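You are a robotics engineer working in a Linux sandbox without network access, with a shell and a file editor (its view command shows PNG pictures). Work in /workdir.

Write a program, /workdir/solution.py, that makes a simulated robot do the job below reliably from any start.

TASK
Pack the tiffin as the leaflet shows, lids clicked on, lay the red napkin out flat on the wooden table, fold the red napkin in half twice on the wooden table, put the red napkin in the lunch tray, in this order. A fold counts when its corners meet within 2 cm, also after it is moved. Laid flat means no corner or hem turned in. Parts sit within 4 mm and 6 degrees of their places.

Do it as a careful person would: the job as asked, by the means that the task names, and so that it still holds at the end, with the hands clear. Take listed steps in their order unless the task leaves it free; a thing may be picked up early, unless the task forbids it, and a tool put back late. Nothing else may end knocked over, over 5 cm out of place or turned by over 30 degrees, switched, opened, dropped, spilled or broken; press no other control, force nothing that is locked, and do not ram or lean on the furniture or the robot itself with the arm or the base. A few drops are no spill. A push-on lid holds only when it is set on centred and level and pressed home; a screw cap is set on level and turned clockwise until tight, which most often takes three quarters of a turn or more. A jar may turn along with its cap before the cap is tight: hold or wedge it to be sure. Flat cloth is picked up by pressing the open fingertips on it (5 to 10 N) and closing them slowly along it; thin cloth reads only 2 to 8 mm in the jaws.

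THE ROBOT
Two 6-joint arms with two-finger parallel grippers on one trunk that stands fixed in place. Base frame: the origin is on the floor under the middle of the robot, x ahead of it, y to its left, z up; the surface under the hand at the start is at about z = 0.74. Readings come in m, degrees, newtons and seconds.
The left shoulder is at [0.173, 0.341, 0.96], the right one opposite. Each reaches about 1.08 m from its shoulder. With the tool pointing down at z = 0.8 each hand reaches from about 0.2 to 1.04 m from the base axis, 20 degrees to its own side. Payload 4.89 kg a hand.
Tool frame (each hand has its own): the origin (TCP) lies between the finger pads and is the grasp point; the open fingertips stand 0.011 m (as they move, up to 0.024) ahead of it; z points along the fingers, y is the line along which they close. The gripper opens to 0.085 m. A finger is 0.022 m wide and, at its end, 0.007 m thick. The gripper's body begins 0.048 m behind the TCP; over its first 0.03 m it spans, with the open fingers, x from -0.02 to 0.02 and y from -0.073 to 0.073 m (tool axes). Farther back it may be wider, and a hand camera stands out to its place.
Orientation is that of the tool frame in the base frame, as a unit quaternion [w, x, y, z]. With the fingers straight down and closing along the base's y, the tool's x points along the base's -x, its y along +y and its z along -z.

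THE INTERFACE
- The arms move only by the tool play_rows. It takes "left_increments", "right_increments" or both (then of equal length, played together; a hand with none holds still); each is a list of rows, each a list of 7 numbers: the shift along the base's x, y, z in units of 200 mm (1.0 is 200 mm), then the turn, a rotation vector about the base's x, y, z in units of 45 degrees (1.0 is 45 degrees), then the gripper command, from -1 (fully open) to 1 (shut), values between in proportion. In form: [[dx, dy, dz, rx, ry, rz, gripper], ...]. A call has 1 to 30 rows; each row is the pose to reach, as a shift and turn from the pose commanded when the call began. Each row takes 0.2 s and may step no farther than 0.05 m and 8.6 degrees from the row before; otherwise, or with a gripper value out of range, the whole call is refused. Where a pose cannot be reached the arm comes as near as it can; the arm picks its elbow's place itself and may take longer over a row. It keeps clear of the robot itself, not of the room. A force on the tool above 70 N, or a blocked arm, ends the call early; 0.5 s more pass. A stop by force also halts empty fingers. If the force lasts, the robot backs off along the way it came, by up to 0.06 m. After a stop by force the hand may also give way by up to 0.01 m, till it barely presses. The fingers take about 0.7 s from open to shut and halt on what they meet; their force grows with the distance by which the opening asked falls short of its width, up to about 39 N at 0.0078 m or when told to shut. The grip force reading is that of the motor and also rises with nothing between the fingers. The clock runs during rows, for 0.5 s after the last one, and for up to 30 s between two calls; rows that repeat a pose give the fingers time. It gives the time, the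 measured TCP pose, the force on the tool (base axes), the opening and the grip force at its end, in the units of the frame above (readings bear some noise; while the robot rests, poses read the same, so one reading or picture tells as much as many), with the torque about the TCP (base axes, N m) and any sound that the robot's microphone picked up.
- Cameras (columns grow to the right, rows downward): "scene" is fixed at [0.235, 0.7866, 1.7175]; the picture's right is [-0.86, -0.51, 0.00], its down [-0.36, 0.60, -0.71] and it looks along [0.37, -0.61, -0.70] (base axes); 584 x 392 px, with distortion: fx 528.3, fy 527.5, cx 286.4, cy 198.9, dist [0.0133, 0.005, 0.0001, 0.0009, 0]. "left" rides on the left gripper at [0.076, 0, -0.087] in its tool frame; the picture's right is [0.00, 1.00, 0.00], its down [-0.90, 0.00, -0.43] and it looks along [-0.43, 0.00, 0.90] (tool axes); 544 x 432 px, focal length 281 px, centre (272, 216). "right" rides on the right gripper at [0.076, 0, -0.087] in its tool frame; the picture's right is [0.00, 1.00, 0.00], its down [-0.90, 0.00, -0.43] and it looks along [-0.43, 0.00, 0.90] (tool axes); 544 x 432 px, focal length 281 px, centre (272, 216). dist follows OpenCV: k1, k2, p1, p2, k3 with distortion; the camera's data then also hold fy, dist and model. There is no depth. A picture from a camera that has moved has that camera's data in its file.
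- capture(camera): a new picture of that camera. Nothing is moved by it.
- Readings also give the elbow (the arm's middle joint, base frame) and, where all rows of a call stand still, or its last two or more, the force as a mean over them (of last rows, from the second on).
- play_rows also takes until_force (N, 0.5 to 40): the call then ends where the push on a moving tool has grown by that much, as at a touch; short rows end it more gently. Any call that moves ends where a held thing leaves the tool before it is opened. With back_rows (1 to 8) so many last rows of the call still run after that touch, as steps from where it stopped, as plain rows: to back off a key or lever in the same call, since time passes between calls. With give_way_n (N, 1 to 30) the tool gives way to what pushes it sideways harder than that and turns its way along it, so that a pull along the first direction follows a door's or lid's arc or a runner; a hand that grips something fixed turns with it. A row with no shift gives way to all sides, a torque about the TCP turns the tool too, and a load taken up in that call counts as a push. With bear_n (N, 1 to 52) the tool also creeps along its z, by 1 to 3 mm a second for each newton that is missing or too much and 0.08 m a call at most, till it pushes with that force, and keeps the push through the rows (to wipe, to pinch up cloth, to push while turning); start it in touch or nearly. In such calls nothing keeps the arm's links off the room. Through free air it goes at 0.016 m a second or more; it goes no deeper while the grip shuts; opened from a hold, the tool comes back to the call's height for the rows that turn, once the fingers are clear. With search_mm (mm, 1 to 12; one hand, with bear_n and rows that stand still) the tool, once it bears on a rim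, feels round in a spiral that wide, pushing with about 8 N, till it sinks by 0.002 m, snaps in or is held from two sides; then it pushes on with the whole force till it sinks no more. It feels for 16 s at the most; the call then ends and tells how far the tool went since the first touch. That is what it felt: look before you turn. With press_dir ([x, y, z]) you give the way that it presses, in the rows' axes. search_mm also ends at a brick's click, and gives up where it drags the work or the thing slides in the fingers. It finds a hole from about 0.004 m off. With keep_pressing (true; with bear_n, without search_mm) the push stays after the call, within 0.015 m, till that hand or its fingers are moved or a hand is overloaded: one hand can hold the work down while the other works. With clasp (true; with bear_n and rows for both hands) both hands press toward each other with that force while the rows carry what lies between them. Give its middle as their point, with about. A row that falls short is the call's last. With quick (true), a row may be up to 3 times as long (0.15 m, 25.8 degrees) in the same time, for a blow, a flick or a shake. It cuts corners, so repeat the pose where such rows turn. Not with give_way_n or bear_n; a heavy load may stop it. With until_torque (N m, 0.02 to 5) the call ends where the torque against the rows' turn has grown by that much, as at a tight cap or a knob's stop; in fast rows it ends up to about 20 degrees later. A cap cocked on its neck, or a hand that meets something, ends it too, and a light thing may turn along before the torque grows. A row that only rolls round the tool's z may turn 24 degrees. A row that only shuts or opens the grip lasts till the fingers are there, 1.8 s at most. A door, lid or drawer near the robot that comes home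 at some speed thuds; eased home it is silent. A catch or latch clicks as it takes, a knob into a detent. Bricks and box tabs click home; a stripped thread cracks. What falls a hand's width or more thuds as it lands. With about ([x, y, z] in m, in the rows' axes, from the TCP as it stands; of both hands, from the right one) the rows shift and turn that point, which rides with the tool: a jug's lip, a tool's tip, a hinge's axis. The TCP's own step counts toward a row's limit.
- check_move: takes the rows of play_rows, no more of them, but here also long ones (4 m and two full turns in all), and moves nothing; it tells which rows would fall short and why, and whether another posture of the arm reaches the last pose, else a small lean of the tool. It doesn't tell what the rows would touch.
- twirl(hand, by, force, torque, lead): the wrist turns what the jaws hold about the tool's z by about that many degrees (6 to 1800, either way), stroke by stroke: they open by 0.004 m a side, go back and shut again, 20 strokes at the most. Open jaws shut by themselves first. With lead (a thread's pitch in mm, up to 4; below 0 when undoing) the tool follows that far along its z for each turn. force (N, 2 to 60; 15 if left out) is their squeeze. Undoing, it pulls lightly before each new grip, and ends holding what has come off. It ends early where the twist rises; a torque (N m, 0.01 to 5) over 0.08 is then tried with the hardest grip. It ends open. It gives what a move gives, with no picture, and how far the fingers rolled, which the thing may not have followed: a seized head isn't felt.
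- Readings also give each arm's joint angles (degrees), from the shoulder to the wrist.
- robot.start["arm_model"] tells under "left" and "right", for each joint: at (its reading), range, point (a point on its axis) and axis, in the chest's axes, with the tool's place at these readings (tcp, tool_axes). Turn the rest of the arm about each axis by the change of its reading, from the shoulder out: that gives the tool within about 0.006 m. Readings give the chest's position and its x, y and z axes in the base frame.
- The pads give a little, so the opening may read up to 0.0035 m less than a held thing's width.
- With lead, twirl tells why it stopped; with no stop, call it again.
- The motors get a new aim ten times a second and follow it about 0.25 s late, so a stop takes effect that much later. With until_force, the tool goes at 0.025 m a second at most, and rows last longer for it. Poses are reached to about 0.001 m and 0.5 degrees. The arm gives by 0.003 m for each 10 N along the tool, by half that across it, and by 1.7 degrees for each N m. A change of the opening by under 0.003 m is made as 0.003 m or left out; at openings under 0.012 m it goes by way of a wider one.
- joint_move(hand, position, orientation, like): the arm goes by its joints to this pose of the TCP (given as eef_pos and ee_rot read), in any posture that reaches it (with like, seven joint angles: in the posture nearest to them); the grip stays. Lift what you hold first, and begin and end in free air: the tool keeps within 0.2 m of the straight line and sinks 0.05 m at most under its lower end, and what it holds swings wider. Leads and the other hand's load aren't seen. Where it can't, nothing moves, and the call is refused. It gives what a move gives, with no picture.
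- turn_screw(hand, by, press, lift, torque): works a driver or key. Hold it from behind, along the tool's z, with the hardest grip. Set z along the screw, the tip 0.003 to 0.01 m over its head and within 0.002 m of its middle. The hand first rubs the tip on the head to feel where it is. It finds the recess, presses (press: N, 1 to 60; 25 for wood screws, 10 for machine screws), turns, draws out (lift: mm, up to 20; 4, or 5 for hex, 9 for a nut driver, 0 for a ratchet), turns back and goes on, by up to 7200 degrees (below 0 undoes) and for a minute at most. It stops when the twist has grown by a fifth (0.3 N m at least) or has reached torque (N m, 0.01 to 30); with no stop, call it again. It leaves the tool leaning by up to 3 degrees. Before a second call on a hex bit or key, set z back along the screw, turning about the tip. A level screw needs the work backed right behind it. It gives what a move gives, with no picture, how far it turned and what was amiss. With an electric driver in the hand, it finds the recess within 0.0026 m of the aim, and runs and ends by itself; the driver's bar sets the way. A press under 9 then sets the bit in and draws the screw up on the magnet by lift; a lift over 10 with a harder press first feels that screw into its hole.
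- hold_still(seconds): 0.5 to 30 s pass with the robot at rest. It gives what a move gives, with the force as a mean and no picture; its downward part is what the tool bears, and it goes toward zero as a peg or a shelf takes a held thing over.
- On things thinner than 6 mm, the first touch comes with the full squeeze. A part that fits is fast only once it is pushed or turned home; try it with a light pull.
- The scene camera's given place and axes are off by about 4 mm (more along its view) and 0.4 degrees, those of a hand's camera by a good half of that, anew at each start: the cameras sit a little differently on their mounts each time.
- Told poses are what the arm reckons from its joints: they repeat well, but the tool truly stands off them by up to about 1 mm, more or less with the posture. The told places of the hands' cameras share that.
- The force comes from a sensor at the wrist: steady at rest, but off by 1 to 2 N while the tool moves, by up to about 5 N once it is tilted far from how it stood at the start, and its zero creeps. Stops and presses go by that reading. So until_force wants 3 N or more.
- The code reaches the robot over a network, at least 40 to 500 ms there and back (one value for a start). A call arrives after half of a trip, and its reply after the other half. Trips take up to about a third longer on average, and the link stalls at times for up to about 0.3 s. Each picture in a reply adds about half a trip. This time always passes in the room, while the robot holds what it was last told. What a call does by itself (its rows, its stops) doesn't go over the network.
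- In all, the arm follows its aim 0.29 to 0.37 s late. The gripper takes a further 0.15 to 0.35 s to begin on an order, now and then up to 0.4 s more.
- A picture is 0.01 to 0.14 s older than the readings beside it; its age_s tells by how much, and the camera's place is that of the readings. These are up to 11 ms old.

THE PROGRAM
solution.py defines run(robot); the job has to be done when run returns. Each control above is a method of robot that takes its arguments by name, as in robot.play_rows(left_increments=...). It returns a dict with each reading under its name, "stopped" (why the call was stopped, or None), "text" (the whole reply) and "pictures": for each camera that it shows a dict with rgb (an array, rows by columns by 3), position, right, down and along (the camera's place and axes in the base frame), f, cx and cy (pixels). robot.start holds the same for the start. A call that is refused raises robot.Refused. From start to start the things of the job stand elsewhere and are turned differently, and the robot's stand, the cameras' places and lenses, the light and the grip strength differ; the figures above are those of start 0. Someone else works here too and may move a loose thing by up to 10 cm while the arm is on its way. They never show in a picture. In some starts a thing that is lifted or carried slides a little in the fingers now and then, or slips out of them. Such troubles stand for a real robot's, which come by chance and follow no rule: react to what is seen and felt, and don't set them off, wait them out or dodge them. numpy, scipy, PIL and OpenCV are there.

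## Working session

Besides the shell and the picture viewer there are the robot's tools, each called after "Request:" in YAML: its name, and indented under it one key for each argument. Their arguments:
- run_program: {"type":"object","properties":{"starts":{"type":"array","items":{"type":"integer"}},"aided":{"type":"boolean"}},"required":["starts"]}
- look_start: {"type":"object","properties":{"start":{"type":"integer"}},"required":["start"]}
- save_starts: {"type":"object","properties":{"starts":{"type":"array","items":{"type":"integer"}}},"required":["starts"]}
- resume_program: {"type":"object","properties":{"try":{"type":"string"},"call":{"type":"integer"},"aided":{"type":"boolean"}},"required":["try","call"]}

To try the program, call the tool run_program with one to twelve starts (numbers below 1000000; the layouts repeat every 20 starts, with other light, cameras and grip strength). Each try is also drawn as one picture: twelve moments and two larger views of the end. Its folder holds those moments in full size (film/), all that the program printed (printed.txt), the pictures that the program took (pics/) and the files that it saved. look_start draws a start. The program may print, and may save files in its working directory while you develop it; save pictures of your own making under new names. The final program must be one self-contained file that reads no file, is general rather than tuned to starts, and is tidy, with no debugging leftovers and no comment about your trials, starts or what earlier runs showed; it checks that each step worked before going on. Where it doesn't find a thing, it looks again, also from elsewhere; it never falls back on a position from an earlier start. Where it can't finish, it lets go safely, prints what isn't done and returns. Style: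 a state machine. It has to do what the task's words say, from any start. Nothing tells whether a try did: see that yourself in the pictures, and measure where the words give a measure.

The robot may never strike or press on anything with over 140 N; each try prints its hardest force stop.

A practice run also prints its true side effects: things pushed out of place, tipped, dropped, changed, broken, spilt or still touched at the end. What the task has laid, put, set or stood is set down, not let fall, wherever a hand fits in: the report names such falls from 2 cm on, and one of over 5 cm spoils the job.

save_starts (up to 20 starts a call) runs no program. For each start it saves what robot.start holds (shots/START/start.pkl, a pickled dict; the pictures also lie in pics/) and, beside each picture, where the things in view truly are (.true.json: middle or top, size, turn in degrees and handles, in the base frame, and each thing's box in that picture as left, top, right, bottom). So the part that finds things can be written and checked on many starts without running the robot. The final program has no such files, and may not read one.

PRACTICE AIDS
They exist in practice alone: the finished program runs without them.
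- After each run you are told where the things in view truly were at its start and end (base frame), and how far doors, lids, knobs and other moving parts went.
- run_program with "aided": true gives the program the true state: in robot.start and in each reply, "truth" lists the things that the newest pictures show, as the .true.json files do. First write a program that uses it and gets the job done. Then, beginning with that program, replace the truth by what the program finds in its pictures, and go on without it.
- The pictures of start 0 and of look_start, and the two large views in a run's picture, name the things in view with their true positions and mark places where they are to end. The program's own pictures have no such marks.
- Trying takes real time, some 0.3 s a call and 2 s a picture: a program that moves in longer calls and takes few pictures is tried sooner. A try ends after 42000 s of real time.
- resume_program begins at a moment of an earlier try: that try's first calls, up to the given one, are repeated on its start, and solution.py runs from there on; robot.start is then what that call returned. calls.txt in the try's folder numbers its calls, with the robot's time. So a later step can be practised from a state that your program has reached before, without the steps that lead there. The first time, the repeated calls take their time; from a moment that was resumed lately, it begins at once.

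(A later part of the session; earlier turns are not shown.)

View /workdir/v/m0.png

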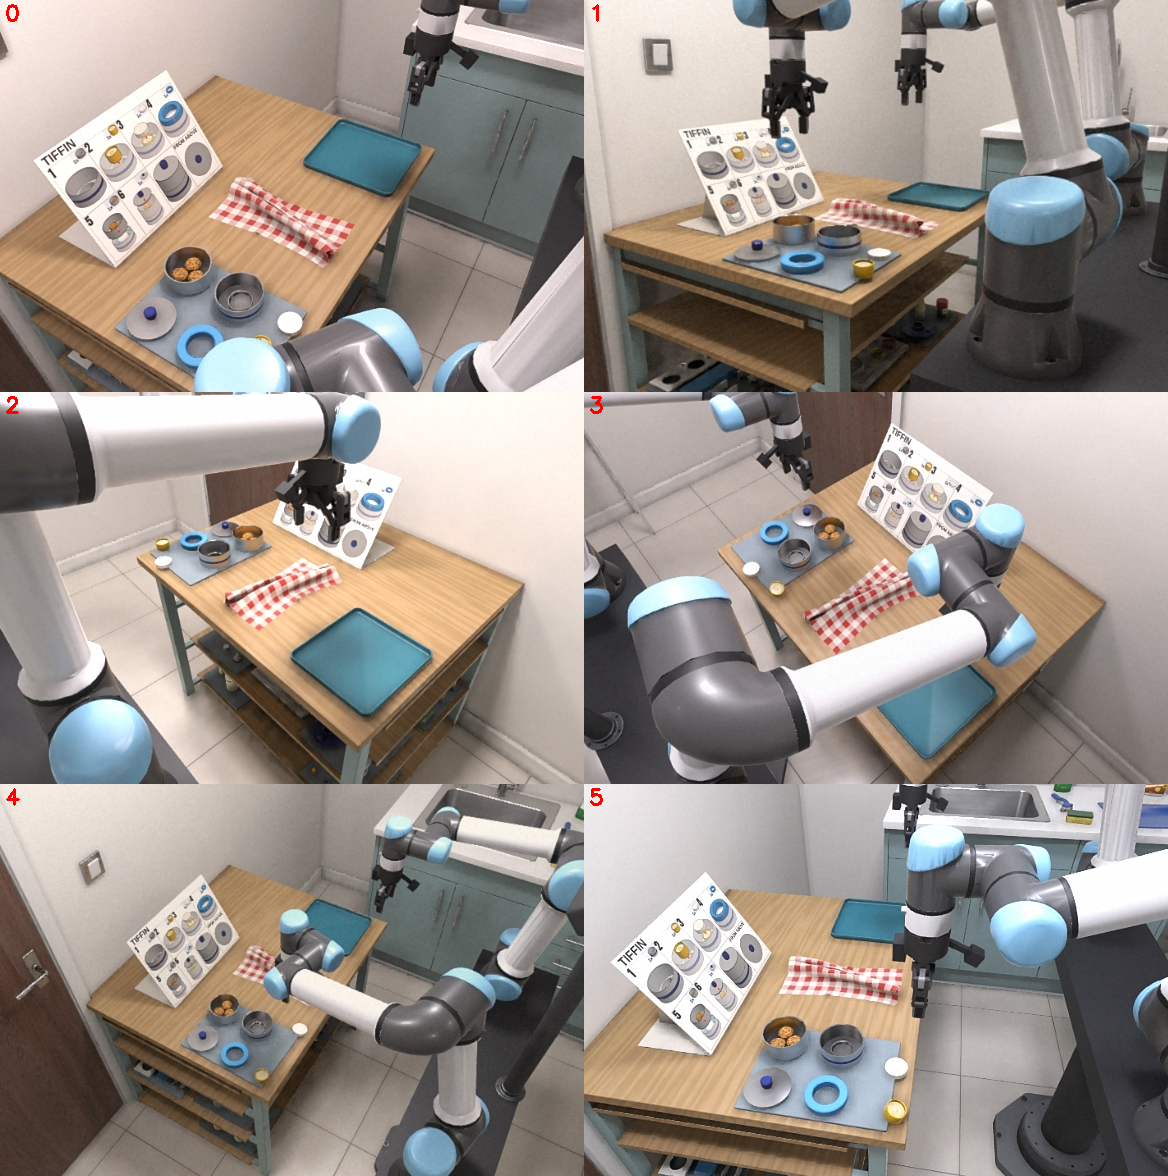

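View /workdir/v/m6.png

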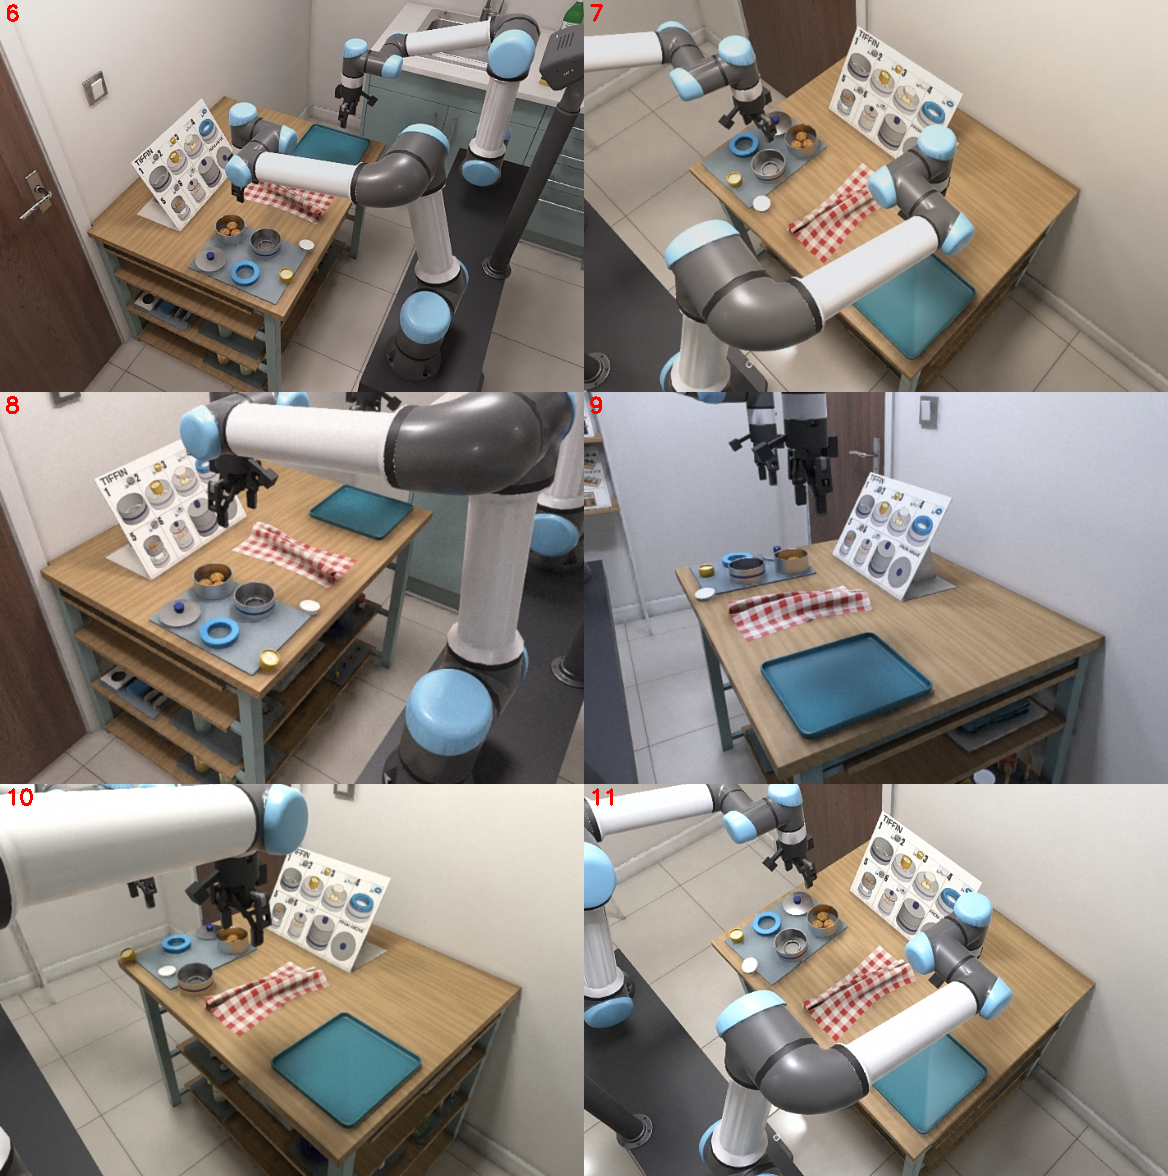

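View /workdir/v/m12.png

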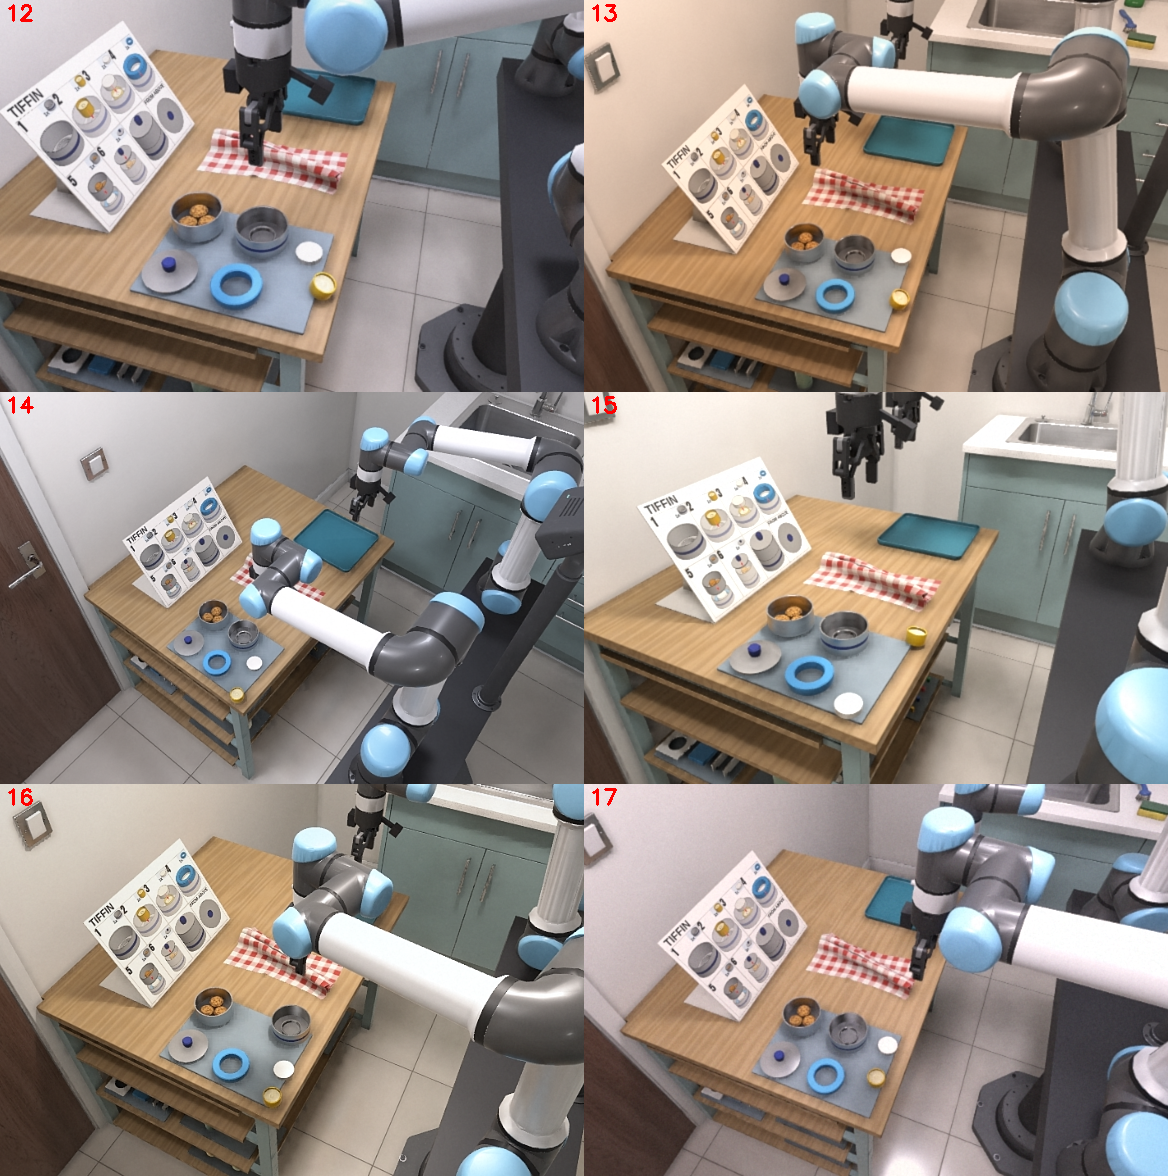

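```bash
mkdir -p /workdir/dev && cd /workdir && cat > dev/base.py <<'E'
import numpy as np, cv2, pickle, json
from scipy.spatial.transform import Rotation as Rot

DOWN = Rot.from_quat([0, 1, 0, 0])
def quat_rot(q): return Rot.from_quat([q[1], q[2], q[3], q[0]])
def down(yaw=0, pitch=0, roll=0):
    return Rot.from_euler('z', yaw, degrees=True) * Rot.from_euler('y', -pitch, degrees=True) * Rot.from_euler('x', roll, degrees=True) * DOWN
def gcmd(gap): return float(np.clip(1 - 2 * gap / 0.085, -1, 1))

class Bot:
    def __init__(s, robot):
        s.r = robot; s.last = robot.start; s.n = 0
        s.gap = {h: (0.085 if s.last[h+'_finger_force'] < 3 and s.last[h+'_finger_gap']>0.083 else s.last[h+'_finger_gap'] if s.last[h+'_finger_force'] < 3 else 0) for h in ('left', 'right')}
    def pos(s, h): return np.array(s.last[h + '_eef_pos'], float)
    def rot(s, h): return quat_rot(s.last[h + '_ee_rot'])
    def force(s, h): return np.array(s.last[h + '_contact_force'], float)
    def move(s, speed=0.04, turn=8.0, hold=0, verbose=False, minrows=1, **kw):
        goals = {h: kw.pop(h) for h in ('left', 'right') if h in kw}
        while True:
            d = {}; n = minrows
            for h, (p, R, g) in goals.items():
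                dp = np.zeros(3) if p is None else np.array(p) - s.pos(h)
                dr = np.zeros(3) if R is None else (R * s.rot(h).inv()).as_rotvec(degrees=True)
                g0 = s.gap[h]
                if g is not None: s.gap[h] = g
                d[h] = dp, dr, g0
                n = max(n, int(np.ceil(np.linalg.norm(dp) / speed)), int(np.ceil(np.linalg.norm(dr) / turn)))
            m = min(n, 30 - hold)
            args = {}
            for h, (dp, dr, g0) in d.items():
                rows = [[*(dp * k / n / 0.2), *(dr * k / n / 45), gcmd(g0 + (s.gap[h] - g0) * k / m)] for k in range(1, m + 1)]
                rows += [rows[-1]] * hold
                args[h + '_increments'] = [[float(v) for v in r] for r in rows]
            s.last = s.r.play_rows(**args, **kw)
            if verbose: print(s.last['text'])
            s.show(goals)
            if m == n or s.last['stopped']: return s.last
    def show(s, hs):
        l = s.last
        for h in hs:
            print(f"t={l['time_s']} {h} p={l[h+'_eef_pos']} F={l[h+'_contact_force']} T={l[h+'_wrist_torque']} gap={l[h+'_finger_gap']} gf={l[h+'_finger_force']} stop={l['stopped']}",
                  {k: v for k, v in l.items() if not k.startswith(('left_', 'right_', 'chest')) and k not in ('text', 'pictures', 'truth', 'time_s', 'stopped')}, list(l.get('pictures', {})))
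    def cap(s, cam, name=None):
        r = s.r.capture(camera=cam)
        s.n += 1
        pickle.dump(dict(r, state={k: v for k, v in s.last.items() if k not in ('pictures',)}), open(f'cap_{name or s.n}.pkl', 'wb'))
        return r
def things(r):
    t = r.get('truth')
    if isinstance(t, dict): t = t.get('things', t)
    return {x['name']: x for x in t}
E
cat > dev/e1.py <<'E'
def run(robot):
    b = Bot(robot)
    print(robot.start.get('truth'))
    b.move(left=([0.62, 0.33, 1.0], down(), 0.085), right=([0.70, -0.2, 1.1], down(), 0.085), verbose=True)
    r = b.cap('left'); print(r.keys(), r['text'])
    b.move(left=([0.86, 0.22, 0.96], down(0, 35), 0.085))
    b.cap('left')
    b.move(left=([0.93, 0.25, 0.95], down(0, 25), 0.085))
    b.cap('left')
    b.move(left=([0.93, 0.12, 0.95], down(0, 25), 0.085))
    b.cap('left')
    b.move(left=([0.93, 0.0, 0.95], down(0, 25), 0.085))
    b.cap('left')
    b.move(left=([0.93, 0.0, 1.03], down(0, 45), 0.085))
    b.cap('left')
    b.move(left=([0.93, 0.2, 1.03], down(0, 45), 0.085))
    b.cap('left')
    for p in ([0.676, 0.269], [0.814, 0.269], [0.814, 0.399], [0.681, 0.401], [0.565, 0.3]):
        b.move(left=([p[0]+0.02, p[1], 0.86], down(0, 0), 0.085))
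        b.cap('left')
    b.move(left=([0.5, 0.3, 0.85], down(0, 0), 0.085))
    b.move(left=([0.47, 0.3, 0.83], down(0, 45), 0.085))
    b.cap('left')
    b.move(left=([0.5, 0.4, 1.0], down(0, 0), 0.085), right=([0.72, 0.0, 1.0], down(0, -15), 0.085))
    b.cap('right')
    b.cap('scene')
E
cat dev/base.py dev/e1.py > solution.py
```

```text
(no output)
```

Request:
run_program:
  starts: [0]
  aided: true

```text
start 0: the program ran to its end; ended at 29 s after 30 calls; force stops 0; side effects: none; picture: runs/002_start0/film.png
truly, at the start (base frame, m): bottom tiffin tin middle [0.676, 0.269, 0.771], turned -90.0 degrees; mini mayo tub middle [0.575, 0.343, 0.762], turned 104.0 degrees; cooling ring middle [0.681, 0.401, 0.758], turned -90.0 degrees; cutlet tin middle [0.814, 0.269, 0.773], turned -90.0 degrees; white tub lid middle [0.556, 0.26, 0.755], turned -48.0 degrees; tiffin lid middle [0.814, 0.399, 0.765], turned -90.0 degrees; red napkin middle [0.734, 0.007, 0.754], its own corners [[0.901, 0.091, 0.741], [0.894, -0.089, 0.744], [0.569, -0.078, 0.741], [0.573, 0.087, 0.742]], 40% lying open; wooden table top [0.892, 0.005, 0.74], turned -90.0 degrees; lunch tray top [0.665, -0.324, 0.744], turned -89.0 degrees; lunch tray middle [0.665, -0.324, 0.749], turned -89.0 degrees
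truly, at the end (base frame, m): bottom tiffin tin middle [0.676, 0.269, 0.771], turned -90.0 degrees; mini mayo tub middle [0.575, 0.343, 0.762], turned 104.0 degrees; cooling ring middle [0.681, 0.401, 0.758], turned -90.0 degrees; cutlet tin middle [0.814, 0.269, 0.773], turned -90.0 degrees; white tub lid middle [0.556, 0.26, 0.755], turned -48.0 degrees; tiffin lid middle [0.814, 0.399, 0.765], turned -90.0 degrees; red napkin middle [0.734, 0.007, 0.754], its own corners [[0.901, 0.091, 0.741], [0.894, -0.089, 0.744], [0.569, -0.078, 0.741], [0.573, 0.087, 0.742]], 40% lying open; wooden table top [0.892, 0.005, 0.74], turned -90.0 degrees; lunch tray top [0.665, -0.324, 0.744], turned -89.0 degrees; tiffin board middle [0.706, 0.333, 0.744], turned -90.0 degrees; tiffin leaflet middle [1.081, 0.125, 0.873], turned -90.0 degrees; lunch tray middle [0.665, -0.324, 0.749], turned -89.0 degrees
 tool's z of": [170.0, -170.0]} []
t=8.0 left p=[0.9311, 0.1206, 0.9501] F=[0.0, -0.6, -0.6] T=[0.04, 0.01, -0.05] gap=0.0851 gf=0.0 stop=None {"left joints allow a turn about the tool's z of": [180.0, -160.0]} []
t=9.6 left p=[0.9294, -0.0006, 0.9506] F=[0.3, -0.2, -0.9] T=[0.0, 0.03, -0.06] gap=0.0851 gf=0.1 stop=None {"left joints allow a turn about the tool's z of": [190.0, -150.0]} []
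t=11.0 left p=[0.9298, 0.0007, 1.0294] F=[0.2, -1.0, -0.5] T=[0.07, 0.03, -0.02] gap=0.0851 gf=0.0 stop=None {"left joints allow a turn about the tool's z of": [190.0, -160.0]} []
t=12.9 left p=[0.9303, 0.1997, 1.0297] F=[0.7, -0.8, -0.3] T=[0.08, 0.1, -0.04] gap=0.0851 gf=0.1 stop=None {"left joints allow a turn about the tool's z of": [180.0, -170.0]} []
t=15.3 left p=[0.6962, 0.2686, 0.8603] F=[-0.2, 0.0, -0.2] T=[-0.02, -0.05, 0.01] gap=0.0851 gf=0.2 stop=None {"left joints allow a turn about the tool's z of": [170.0, -170.0]} []
t=17.1 left p=[0.8339, 0.2691, 0.8604] F=[-0.1, 0.4, 0.3] T=[-0.07, 0.0, 0.0] gap=0.0851 gf=0.0 stop=None {"left joints allow a turn about the tool's z of": [170.0, -170.0]} []
t=18.8 left p=[0.834, 0.3992, 0.8595] F=[-0.2, 0.3, -0.6] T=[-0.05, -0.03, 0.0] gap=0.0851 gf=0.0 stop=None {"left joints allow a turn about the tool's z of": [160.0, -180.0]} []
t=20.4 left p=[0.7006, 0.4008, 0.8601] F=[0.1, 0.6, -0.9] T=[-0.09, 0.03, 0.01] gap=0.0851 gf=0.0 stop=None {"left joints allow a turn about the tool's z of": [160.0, -180.0]} []
t=22.0 left p=[0.5852, 0.2999, 0.8603] F=[0.3, 0.6, -0.5] T=[-0.1, 0.06, -0.01] gap=0.0851 gf=0.1 stop=None {"left joints allow a turn about the tool's z of": [170.0, -170.0]} []
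t=23.4 left p=[0.5005, 0.3004, 0.8495] F=[0.6, 1.0, -0.7] T=[-0.15, 0.09, -0.01] gap=0.0851 gf=0.0 stop=None {"left joints allow a turn about the tool's z of": [170.0, -170.0]} []
t=25.6 left p=[0.47, 0.2997, 0.8305] F=[0.2, -0.7, -0.5] T=[0.05, 0.02, -0.06] gap=0.0851 gf=0.0 stop=None {"left joints allow a turn about the tool's z of": [170.0, -170.0]} []
t=28.5 left p=[0.4999, 0.4002, 0.9986] F=[0.6, -0.2, -0.5] T=[0.01, 0.08, 0.0] gap=0.0851 gf=0.0 stop=None {"left joints allow a turn about the tool's z of": [160.0, -190.0], "right joints allow a turn about the tool's z of": [150.0, -190.0]} []
t=28.5 right p=[0.7197, -0.0001, 0.9999] F=[0.6, -1.8, -0.5] T=[0.23, 0.1, -0.08] gap=0.0851 gf=0.1 stop=None {"left joints allow a turn about the tool's z of": [160.0, -190.0], "right joints allow a turn about the tool's z of": [150.0, -190.0]} []
```

```bash
cd /workdir; ls -R runs/002_start0 | head -80; head -c 5000 runs/002_start0/printed.txt; cat runs/002_start0/calls.txt | head
```

```text
runs/002_start0:
calls.txt
cap_1.pkl
cap_10.pkl
cap_11.pkl
cap_12.pkl
cap_13.pkl
cap_14.pkl
cap_15.pkl
cap_2.pkl
cap_3.pkl
cap_4.pkl
cap_5.pkl
cap_6.pkl
cap_7.pkl
cap_8.pkl
cap_9.pkl
film
film.png
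pics
printed.txt
solution.py

runs/002_start0/film:
00_0s.png
01_5s.png
02_5s.png
03_11s.png
04_17s.png
05_17s.png
06_23s.png
07_23s.png
08_29s.png
09_29s.png
10_29s.png
11_29s.png

runs/002_start0/pics:
000_left.json
000_left.png
000_right.json
000_right.png
000_scene.json
000_scene.png
002_left.json
002_left.png
005_left.json
005_left.png
007_left.json
007_left.png
009_left.json
009_left.png
011_left.json
011_left.png
014_left.json
014_left.png
016_left.json
016_left.png
018_left.json
018_left.png
021_left.json
021_left.png
023_left.json
023_left.png
025_left.json
025_left.png
027_left.json
027_left.png
031_left.json
031_left.png
034_right.json
034_right.png
035_scene.json
035_scene.png
[{'name': 'bottom tiffin tin', 'centre': [0.676, 0.269, 0.771], 'size': [0.104, 0.104, 0.046], 'yaw': -90.0, 'tilt': 0, 'foot_top_z': [0.748, 0.794]}, {'name': 'mini mayo tub', 'centre': [0.575, 0.343, 0.762], 'size': [0.044, 0.044, 0.028], 'yaw': 104.0, 'tilt': 0, 'foot_top_z': [0.748, 0.776]}, {'name': 'cooling ring', 'centre': [0.681, 0.401, 0.758], 'size': [0.094, 0.094, 0.021], 'yaw': -90.0, 'tilt': 0, 'foot_top_z': [0.748, 0.769]}, {'name': 'cutlet tin', 'centre': [0.814, 0.269, 0.773], 'size': [0.104, 0.104, 0.05], 'yaw': -90.0, 'tilt': 0, 'foot_top_z': [0.748, 0.798]}, {'name': 'white tub lid', 'centre': [0.556, 0.26, 0.755], 'size': [0.052, 0.052, 0.014], 'yaw': -48.0, 'tilt': 0, 'foot_top_z': [0.748, 0.761]}, {'name': 'tiffin lid', 'centre': [0.814, 0.399, 0.765], 'size': [0.104, 0.104, 0.034], 'yaw': -90.0, 'tilt': 0, 'foot_top_z': [0.748, 0.782]}, {'name': 'red napkin', 'centre': [0.734, 0.007, 0.754], 'corners': [[0.573, 0.087, 0.742], [0.569, -0.078, 0.741], [0.894, -0.089, 0.744], [0.901, 0.091, 0.741]], 'top_z': 0.791, 'own_corners': [[0.901, 0.091, 0.741], [0.894, -0.089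, 0.744], [0.569, -0.078, 0.741], [0.573, 0.087, 0.742]], 'lies_open': 0.4}, {'name': 'wooden table', 'top': [0.892, 0.005, 0.74], 'size': [0.94, 0.773], 'yaw': -90.0}, {'name': 'lunch tray', 'top': [0.665, -0.324, 0.744], 'size': [0.237, 0.262], 'yaw': -89.0}, {'name': 'lunch tray', 'centre': [0.665, -0.324, 0.749], 'size': [0.245, 0.27, 0.018], 'yaw': -89.0, 'tilt': 0, 'foot_top_z': [0.74, 0.758]}]
time_s: 2.9
left_eef_pos: [0.6203, 0.3294, 0.9994]
left_ee_rot: [-0.001, 0.0, 1.0, 0.001]
left_contact_force: [-0.1, 0.6, -1.1]
left_wrist_torque: [-0.1, -0.01, -0.01]
left_finger_gap: 0.0851
left_finger_force: 0.0
left_joint angles: [-4.4, 11.4, 0.0, 98.8, 110.1, 90.1, -4.4]
left_elbow: [0.144, 0.4191, 1.3769]
right_eef_pos: [0.7, -0.1996, 1.1003]
right_ee_rot: [0.0, 0.0, 1.0, 0.0]
right_contact_force: [-0.6, 0.0, -1.0]
right_wrist_torque: [0.0, -0.09, -0.01]
right_finger_gap: 0.0851
right_finger_force: 0.0
right_joint angles: [7.6, 23.8, 0.0, 67.2, 90.9, 90.0, 7.6]
right_elbow: [0.2292, -0.39, 1.3491]
left joints allow a turn about the tool's z of: [170.0, -180.0]
right joints allow a turn about the tool's z of: [160.0, -180.0]
chest position: [0.0001, 0.0, 0.96]
chest axes: [[1.0, -0.0001, -0.0001], [0.0001, 1.0, 0.0], [0.0001, 0.0, 1.0]]
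t=2.9 left p=[0.6203, 0.3294, 0.9994] F=[-0.1, 0.6, -1.1] T=[-0.1, -0.01, -0.01] gap=0.0851 gf=0.0 stop=None {"left joints allow a turn about the tool's z of": [170.0, -180.0], "right joints allow a turn about the tool's z of": [160.0, -180.0]} []
t=2.9 right p=[0.7, -0.1996, 1.1003] F=[-0.6, 0.0, -1.0] T=[0.0, -0.09, -0.01] gap=0.0851 gf=0.0 stop=None {"left joints allow a turn about the tool's z of": [170.0, -180.0], "right joints allow a turn about the tool's z of": [160.0, -180.0]} []
dict_keys(['stopped', 'text', 'taken', 'truth', 'pictures']) taken
t=5.1 left p=[0.8598, 0.2201, 0.9608] F=[-0.1, -1.0, -1.5] T=[0.08, -0.08, -0.02] gap=0.0851 gf=0.0 stop=None {"left joints allow a turn about the tool's z of": [180.0, -170.0]} []
t=6.3 left p=[0.9293, 0.2501, 0.9495] F=[-0.6, -1.0, -0.7] T=[0.11, -0.09, -0.02] gap=0.0851 gf=0.2 stop=None {"left joints allow a turn about the tool's z of": [170.0, -170.0]} []
t=8.0 left p=[0.9311, 0.1206, 0.9501] F=[0.0, -0.6, -0.6] T=[0.04, 0.01, -0.05] gap=0.0851 gf=0.0 stop=None {"left joints allow a turn about the tool's z of": [180.0, -160.0]} []
t=9.6 left p=[0.9294, -0.0006, 0.9506] F=[0.3, -0.2, -0.9] T=[0.0, 0.03, -0.06] gap=0.0851 gf=0.1 stop=None {"left joints allow a turn about the tool's z of": [190.0, -150.0]} []
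t=11.0 left p=[0.9298, 0.0007, 1.0294] F=[0.2, -1.0, -0.5] T=[0.07, 0.03, -0.02] gap=0.0851 gf=0.0 stop=None {"left joints allow a turn about the tool's z of": [190.0, -160.0]} []
t=12.9 left p=[0.9303, 0.1997, 1.0297] F=[0.7, -0.8, -0.3] T=[0.08, 0.1, -0.04] gap=0.0851 gf=0.1 stop=None {"left joints allow a turn about the tool's z of": [180.0, -170.0]} []
t=15.3 left p=[0.6962, 0.2686, 0.8603] F=[-0.2, 0.0, -0.2] T=[-0.02, -0.05, 0.01] gap=0.0851 gf=0.2 stop=None {"left joints allow a turn about the tool's z of": [170.0, -170.0]} []
t=17.1 left p=[0.8339, 0.2691, 0.8604] F=[-0.1, 0.4, 0.3] T=[-0.07, 0.0, 0.0] gap=0.0851 gf=0.0 stop=None {"left joints allow a turn about the tool's z of": [170.0, -170.0]} []
t=18.8 left p=[0.834, 0.3992, 0.8595] F=[-0.2, 0.3, -0.6] T=[-0.05, -0.03, 0.0] gap=0.0851 gf=0.0 stop=None {"left joints allow a turn about the tool's z of": [160.0, -180.0]} []
t=20.4 left p=[0.7006, 0.4008, 0.8601] F=[0.1, 0.6, -0.9] T=[-0.09, 0.03, 0.01] gap=0.0851 gf=0.0 stop=None {"left joints allow a turn about the tool's z of": [160.0, -180.0]} []
t=22.0 left p=[0.5852, 0.2999, 0.8603] F=[0.3, 0.6, -0.5] T=[-0.1, 0.06, -0.01] gap=0.0851 gf=0.1 stop=None {"left joints allow a turn about the tool's z of": [170.0, -170.0]} []
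t=23.4 left p=[0.5005, 0.3004, 0.8495] F=[0.6, 1.0, -0.7] T=[-0.15, 0.09, -0.01] gap=0.0851 gf=0.0 stop1 2.9 s play_rows
2 2.9 s capture
3 5.1 s play_rows
4 5.2 s capture
5 6.3 s play_rows
6 6.4 s capture
7 8.0 s play_rows
8 8.0 s capture
9 9.6 s play_rows
10 9.7 s capture
```

```bash
cd /workdir && cat > dev/mont.py <<'E'
import sys, cv2, numpy as np, argparse, os
ap=argparse.ArgumentParser(); ap.add_argument('out'); ap.add_argument('files',nargs='+'); ap.add_argument('-c',type=int,default=2); ap.add_argument('-s',type=float,default=1); ap.add_argument('-r',action='store_true')
a=ap.parse_args()
ims=[]
for f in a.files:
    im=cv2.imread(f)
    if a.r: im=im[::-1,::-1].copy()
    im=cv2.resize(im,None,fx=a.s,fy=a.s,interpolation=cv2.INTER_CUBIC if a.s>1 else cv2.INTER_AREA)
    cv2.putText(im,os.path.basename(f)[:-4],(3,14),0,0.5,(0,255,0),1)
    ims.append(im)
H=max(i.shape[0] for i in ims); W=max(i.shape[1] for i in ims)
ims=[cv2.copyMakeBorder(i,0,H-i.shape[0],0,W-i.shape[1],0) for i in ims]
while len(ims)%a.c: ims.append(np.zeros_like(ims[0]))
cv2.imwrite(a.out,np.vstack([np.hstack(ims[i:i+a.c]) for i in range(0,len(ims),a.c)]))
E
P=runs/002_start0/pics; python3 dev/mont.py v/a.png $P/005_left.png $P/007_left.png $P/009_left.png $P/011_left.png $P/014_left.png $P/016_left.png -r -s 1.3;  python3 dev/mont.py v/b.png $P/018_left.png $P/021_left.png $P/023_left.png $P/025_left.png $P/027_left.png $P/031_left.png -r -s 1.3; python3 dev/mont.py v/c.png $P/002_left.png $P/034_right.png -r -s 1.5
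```

```text
(no output)
```

View /workdir/v/a.png

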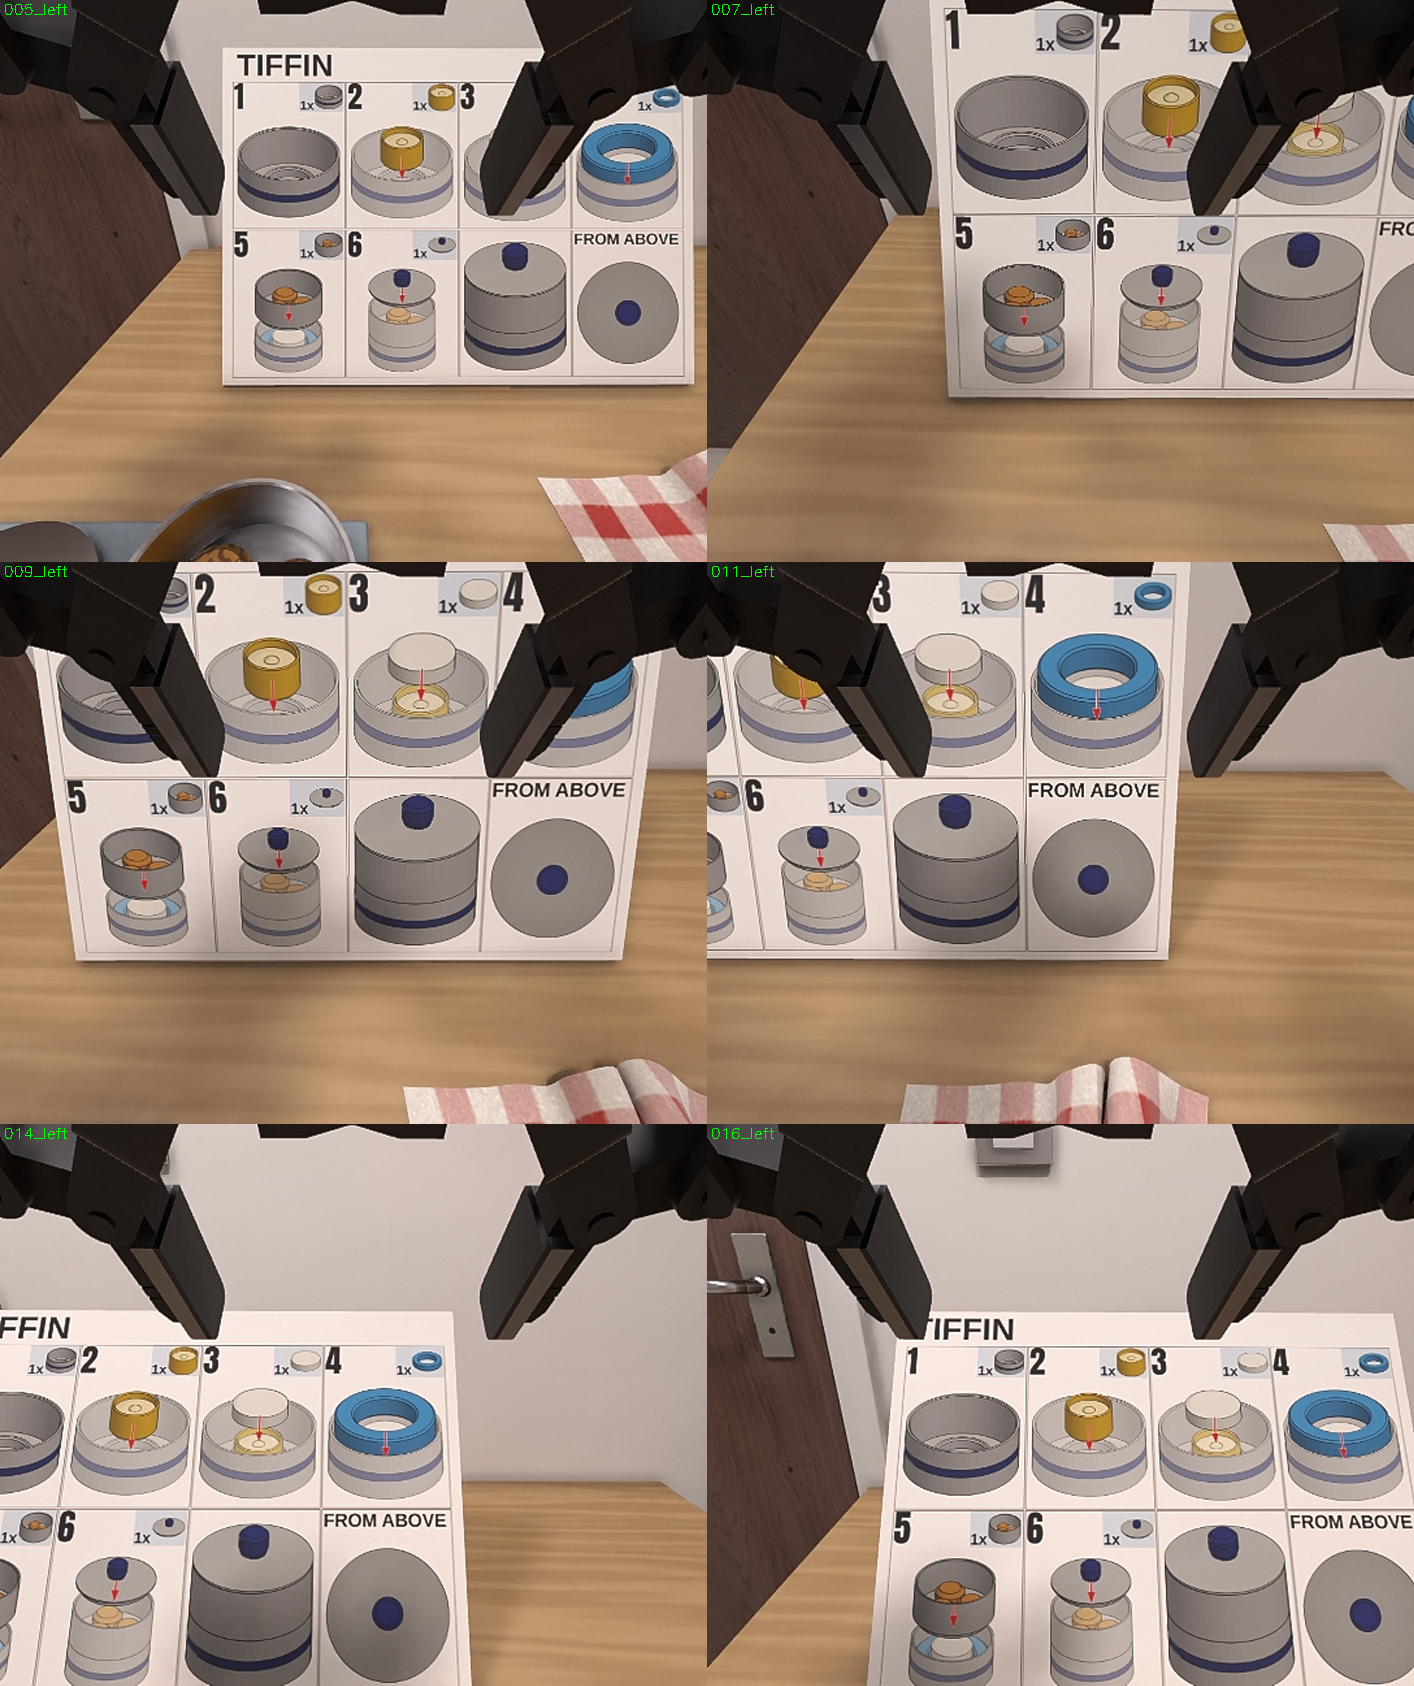

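View /workdir/v/b.png

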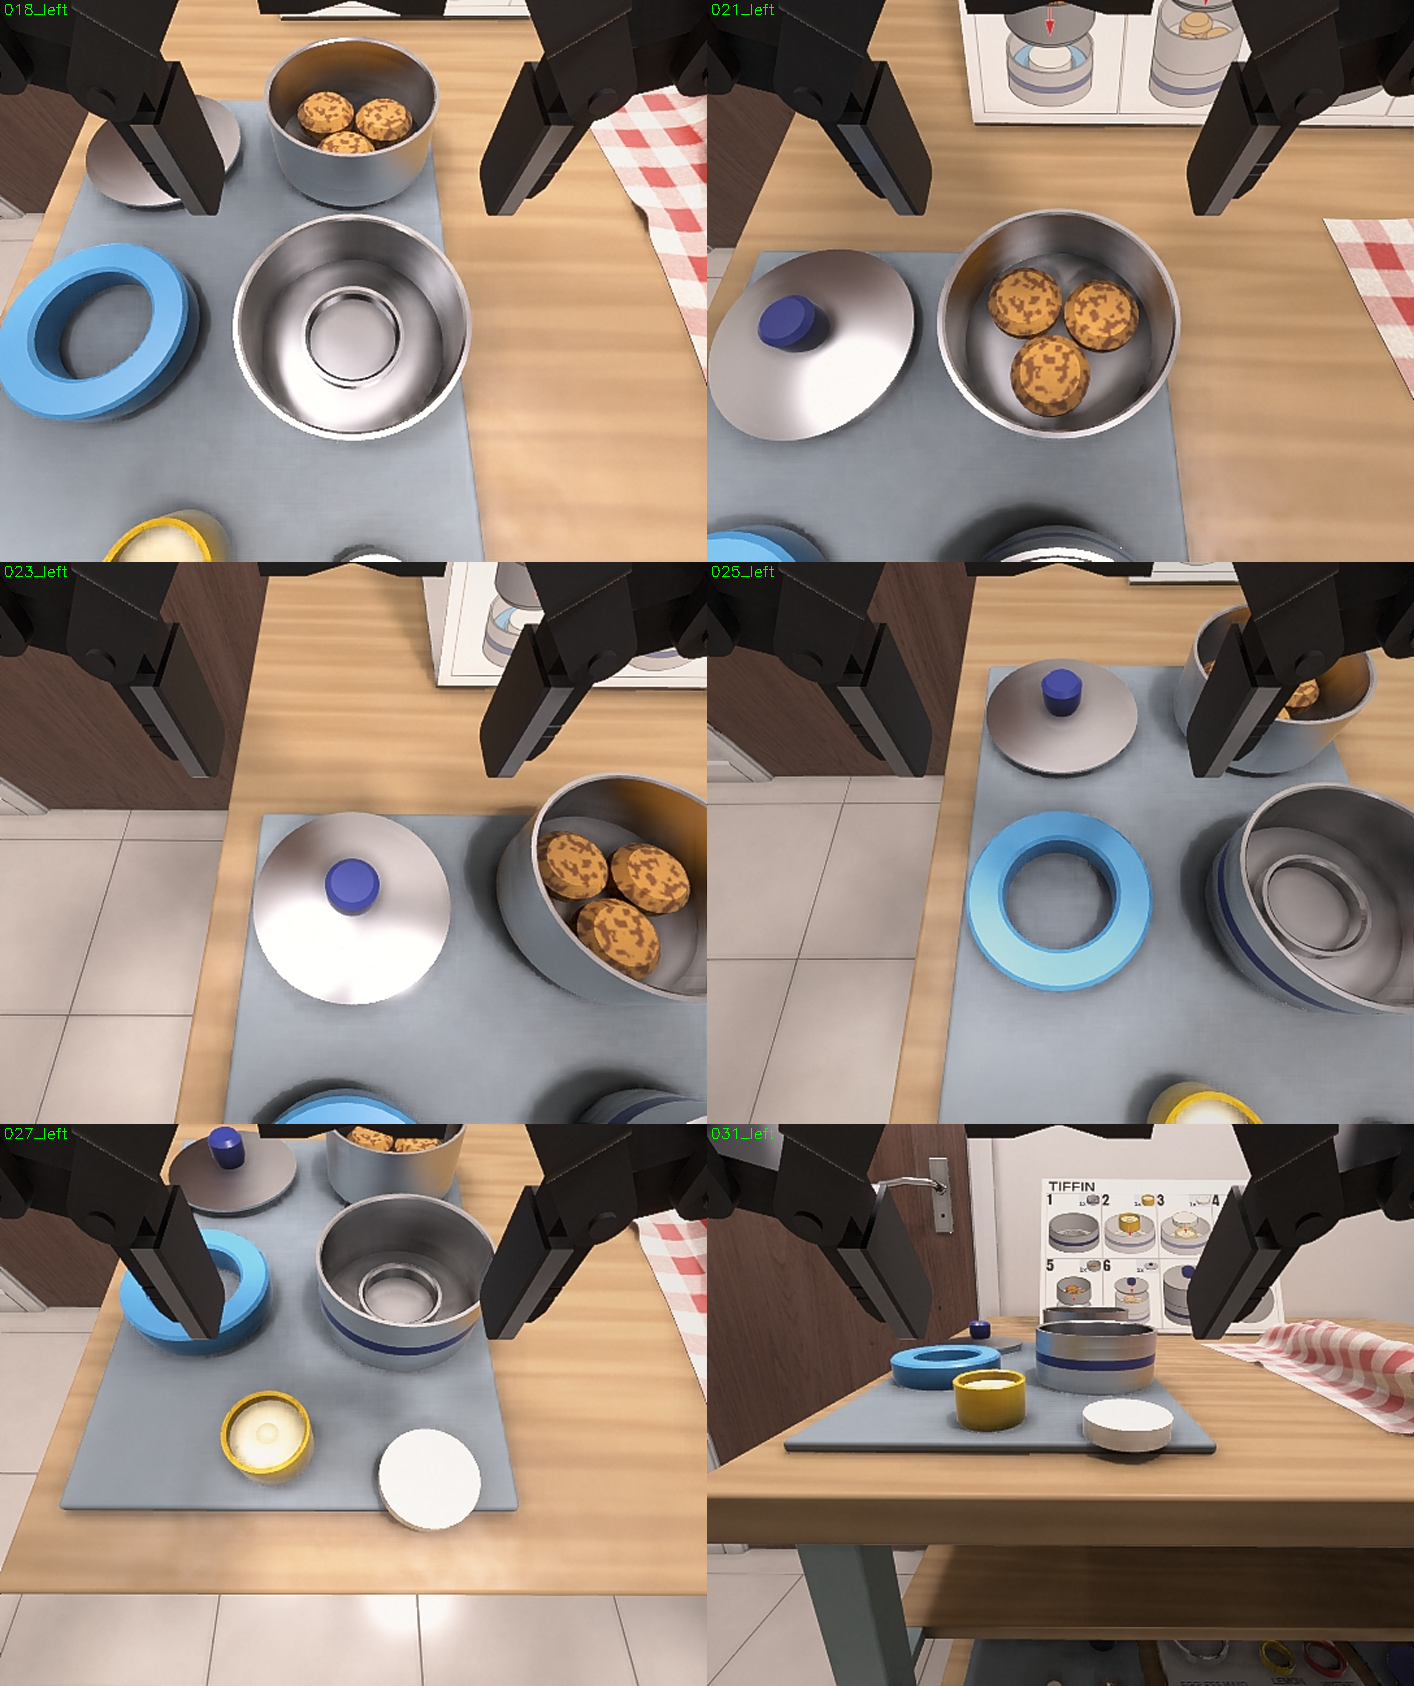

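View /workdir/v/c.png

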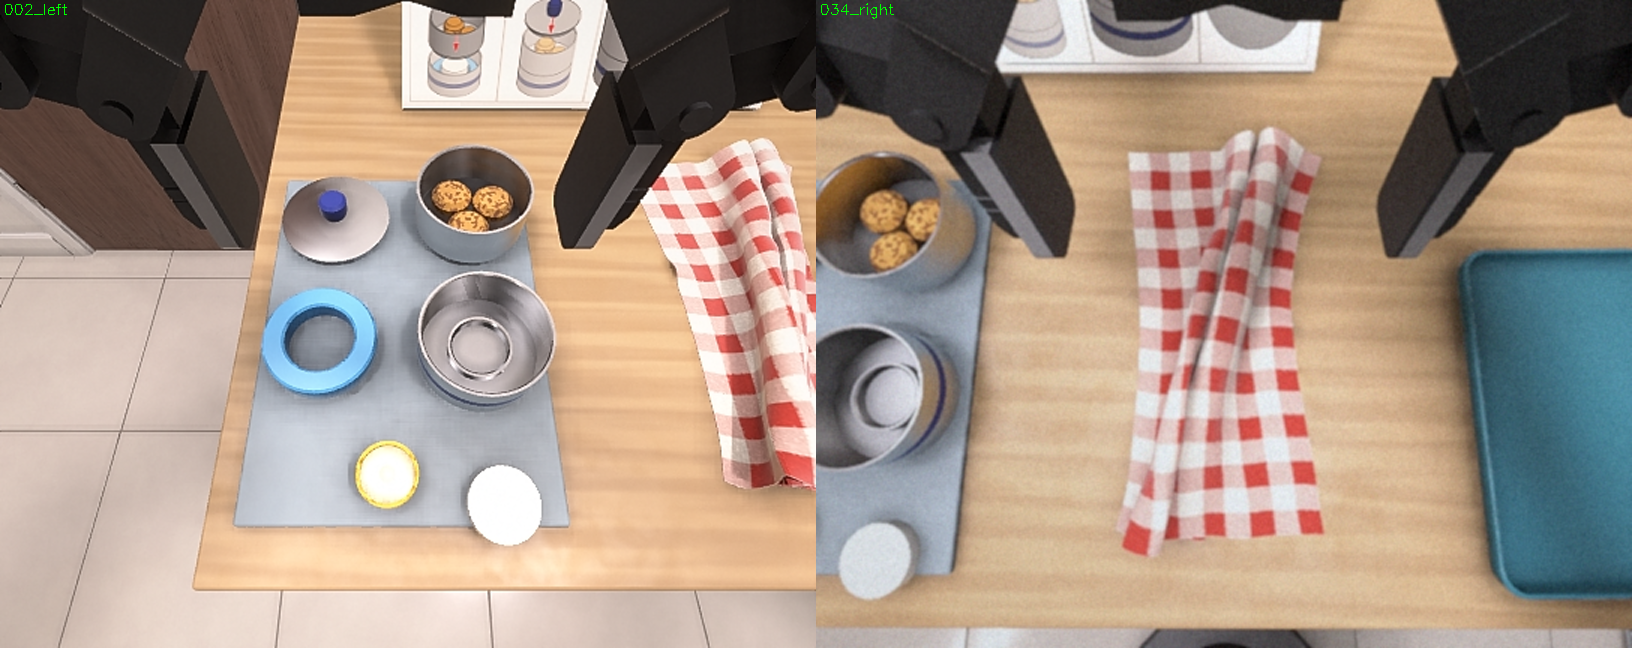

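```bash
cd /workdir && python3 - <<'E'
import re
s=open('dev/base.py').read()
s=s.replace("if not k.startswith(('left_', 'right_', 'chest'))","if not k.startswith(('left', 'right', 'chest'))").replace(", list(l.get('pictures', {})))",")")
s+='''
def nap(b, r=None):
    t = things(r or b.last).get('red napkin')
    print('NAP', t and {k: v for k, v in t.items() if k not in ('name', 'corners', 'box')})
    return t and np.array(t['own_corners'])
'''
open('dev/base.py','w').write(s)
E
cat > dev/e2.py <<'E'
def run(robot):
    b = Bot(robot)
    b.move(left=([0.62, 0.10, 0.9], down(), 0.085), right=([0.60, -0.35, 1.0], down(), 0.085))
    b.cap('left')
    b.move(left=([0.52, 0.05, 0.80], down(0, 35), 0.085))
    b.cap('left')
    b.move(left=([0.62, 0.10, 0.9], down(), 0.085))
    b.move(left=([0.78, 0.0, 0.93], down(), 0.085))
    b.cap('left')
    # press-and-drag the two far corners apart
    b.move(left=([0.88, 0.075, 0.85], down(0, 0, -15), 0.0), right=([0.875, -0.075, 0.85], down(0, 0, 15), 0.0))
    b.cap('scene')
    b.move(left=([0.88, 0.078, 0.785], None, 0.0), right=([0.875, -0.08, 0.785], None, 0.0))
    b.move(left=(None, None, None), right=(None, None, None), minrows=15, bear_n=4, verbose=True)
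    b.cap('scene'); nap(b)
    b.move(left=(b.pos('left') + [0, 0.075, 0], None, None), right=(b.pos('right') + [0, -0.075, 0], None, None), speed=0.008, bear_n=4)
    b.cap('scene'); nap(b)
    b.move(left=(b.pos('left') + [0, 0, 0.1], None, None), right=(b.pos('right') + [0, 0, 0.1], None, None))
    b.move(left=([0.6, 0.4, 1.0], down(0, 0), 0.085), right=([0.76, 0.0, 1.0], down(0, -15), 0.085))
    b.cap('right'); b.cap('scene'); nap(b)
E
cat dev/base.py dev/e2.py > solution.py
```

```text
(no output)
```

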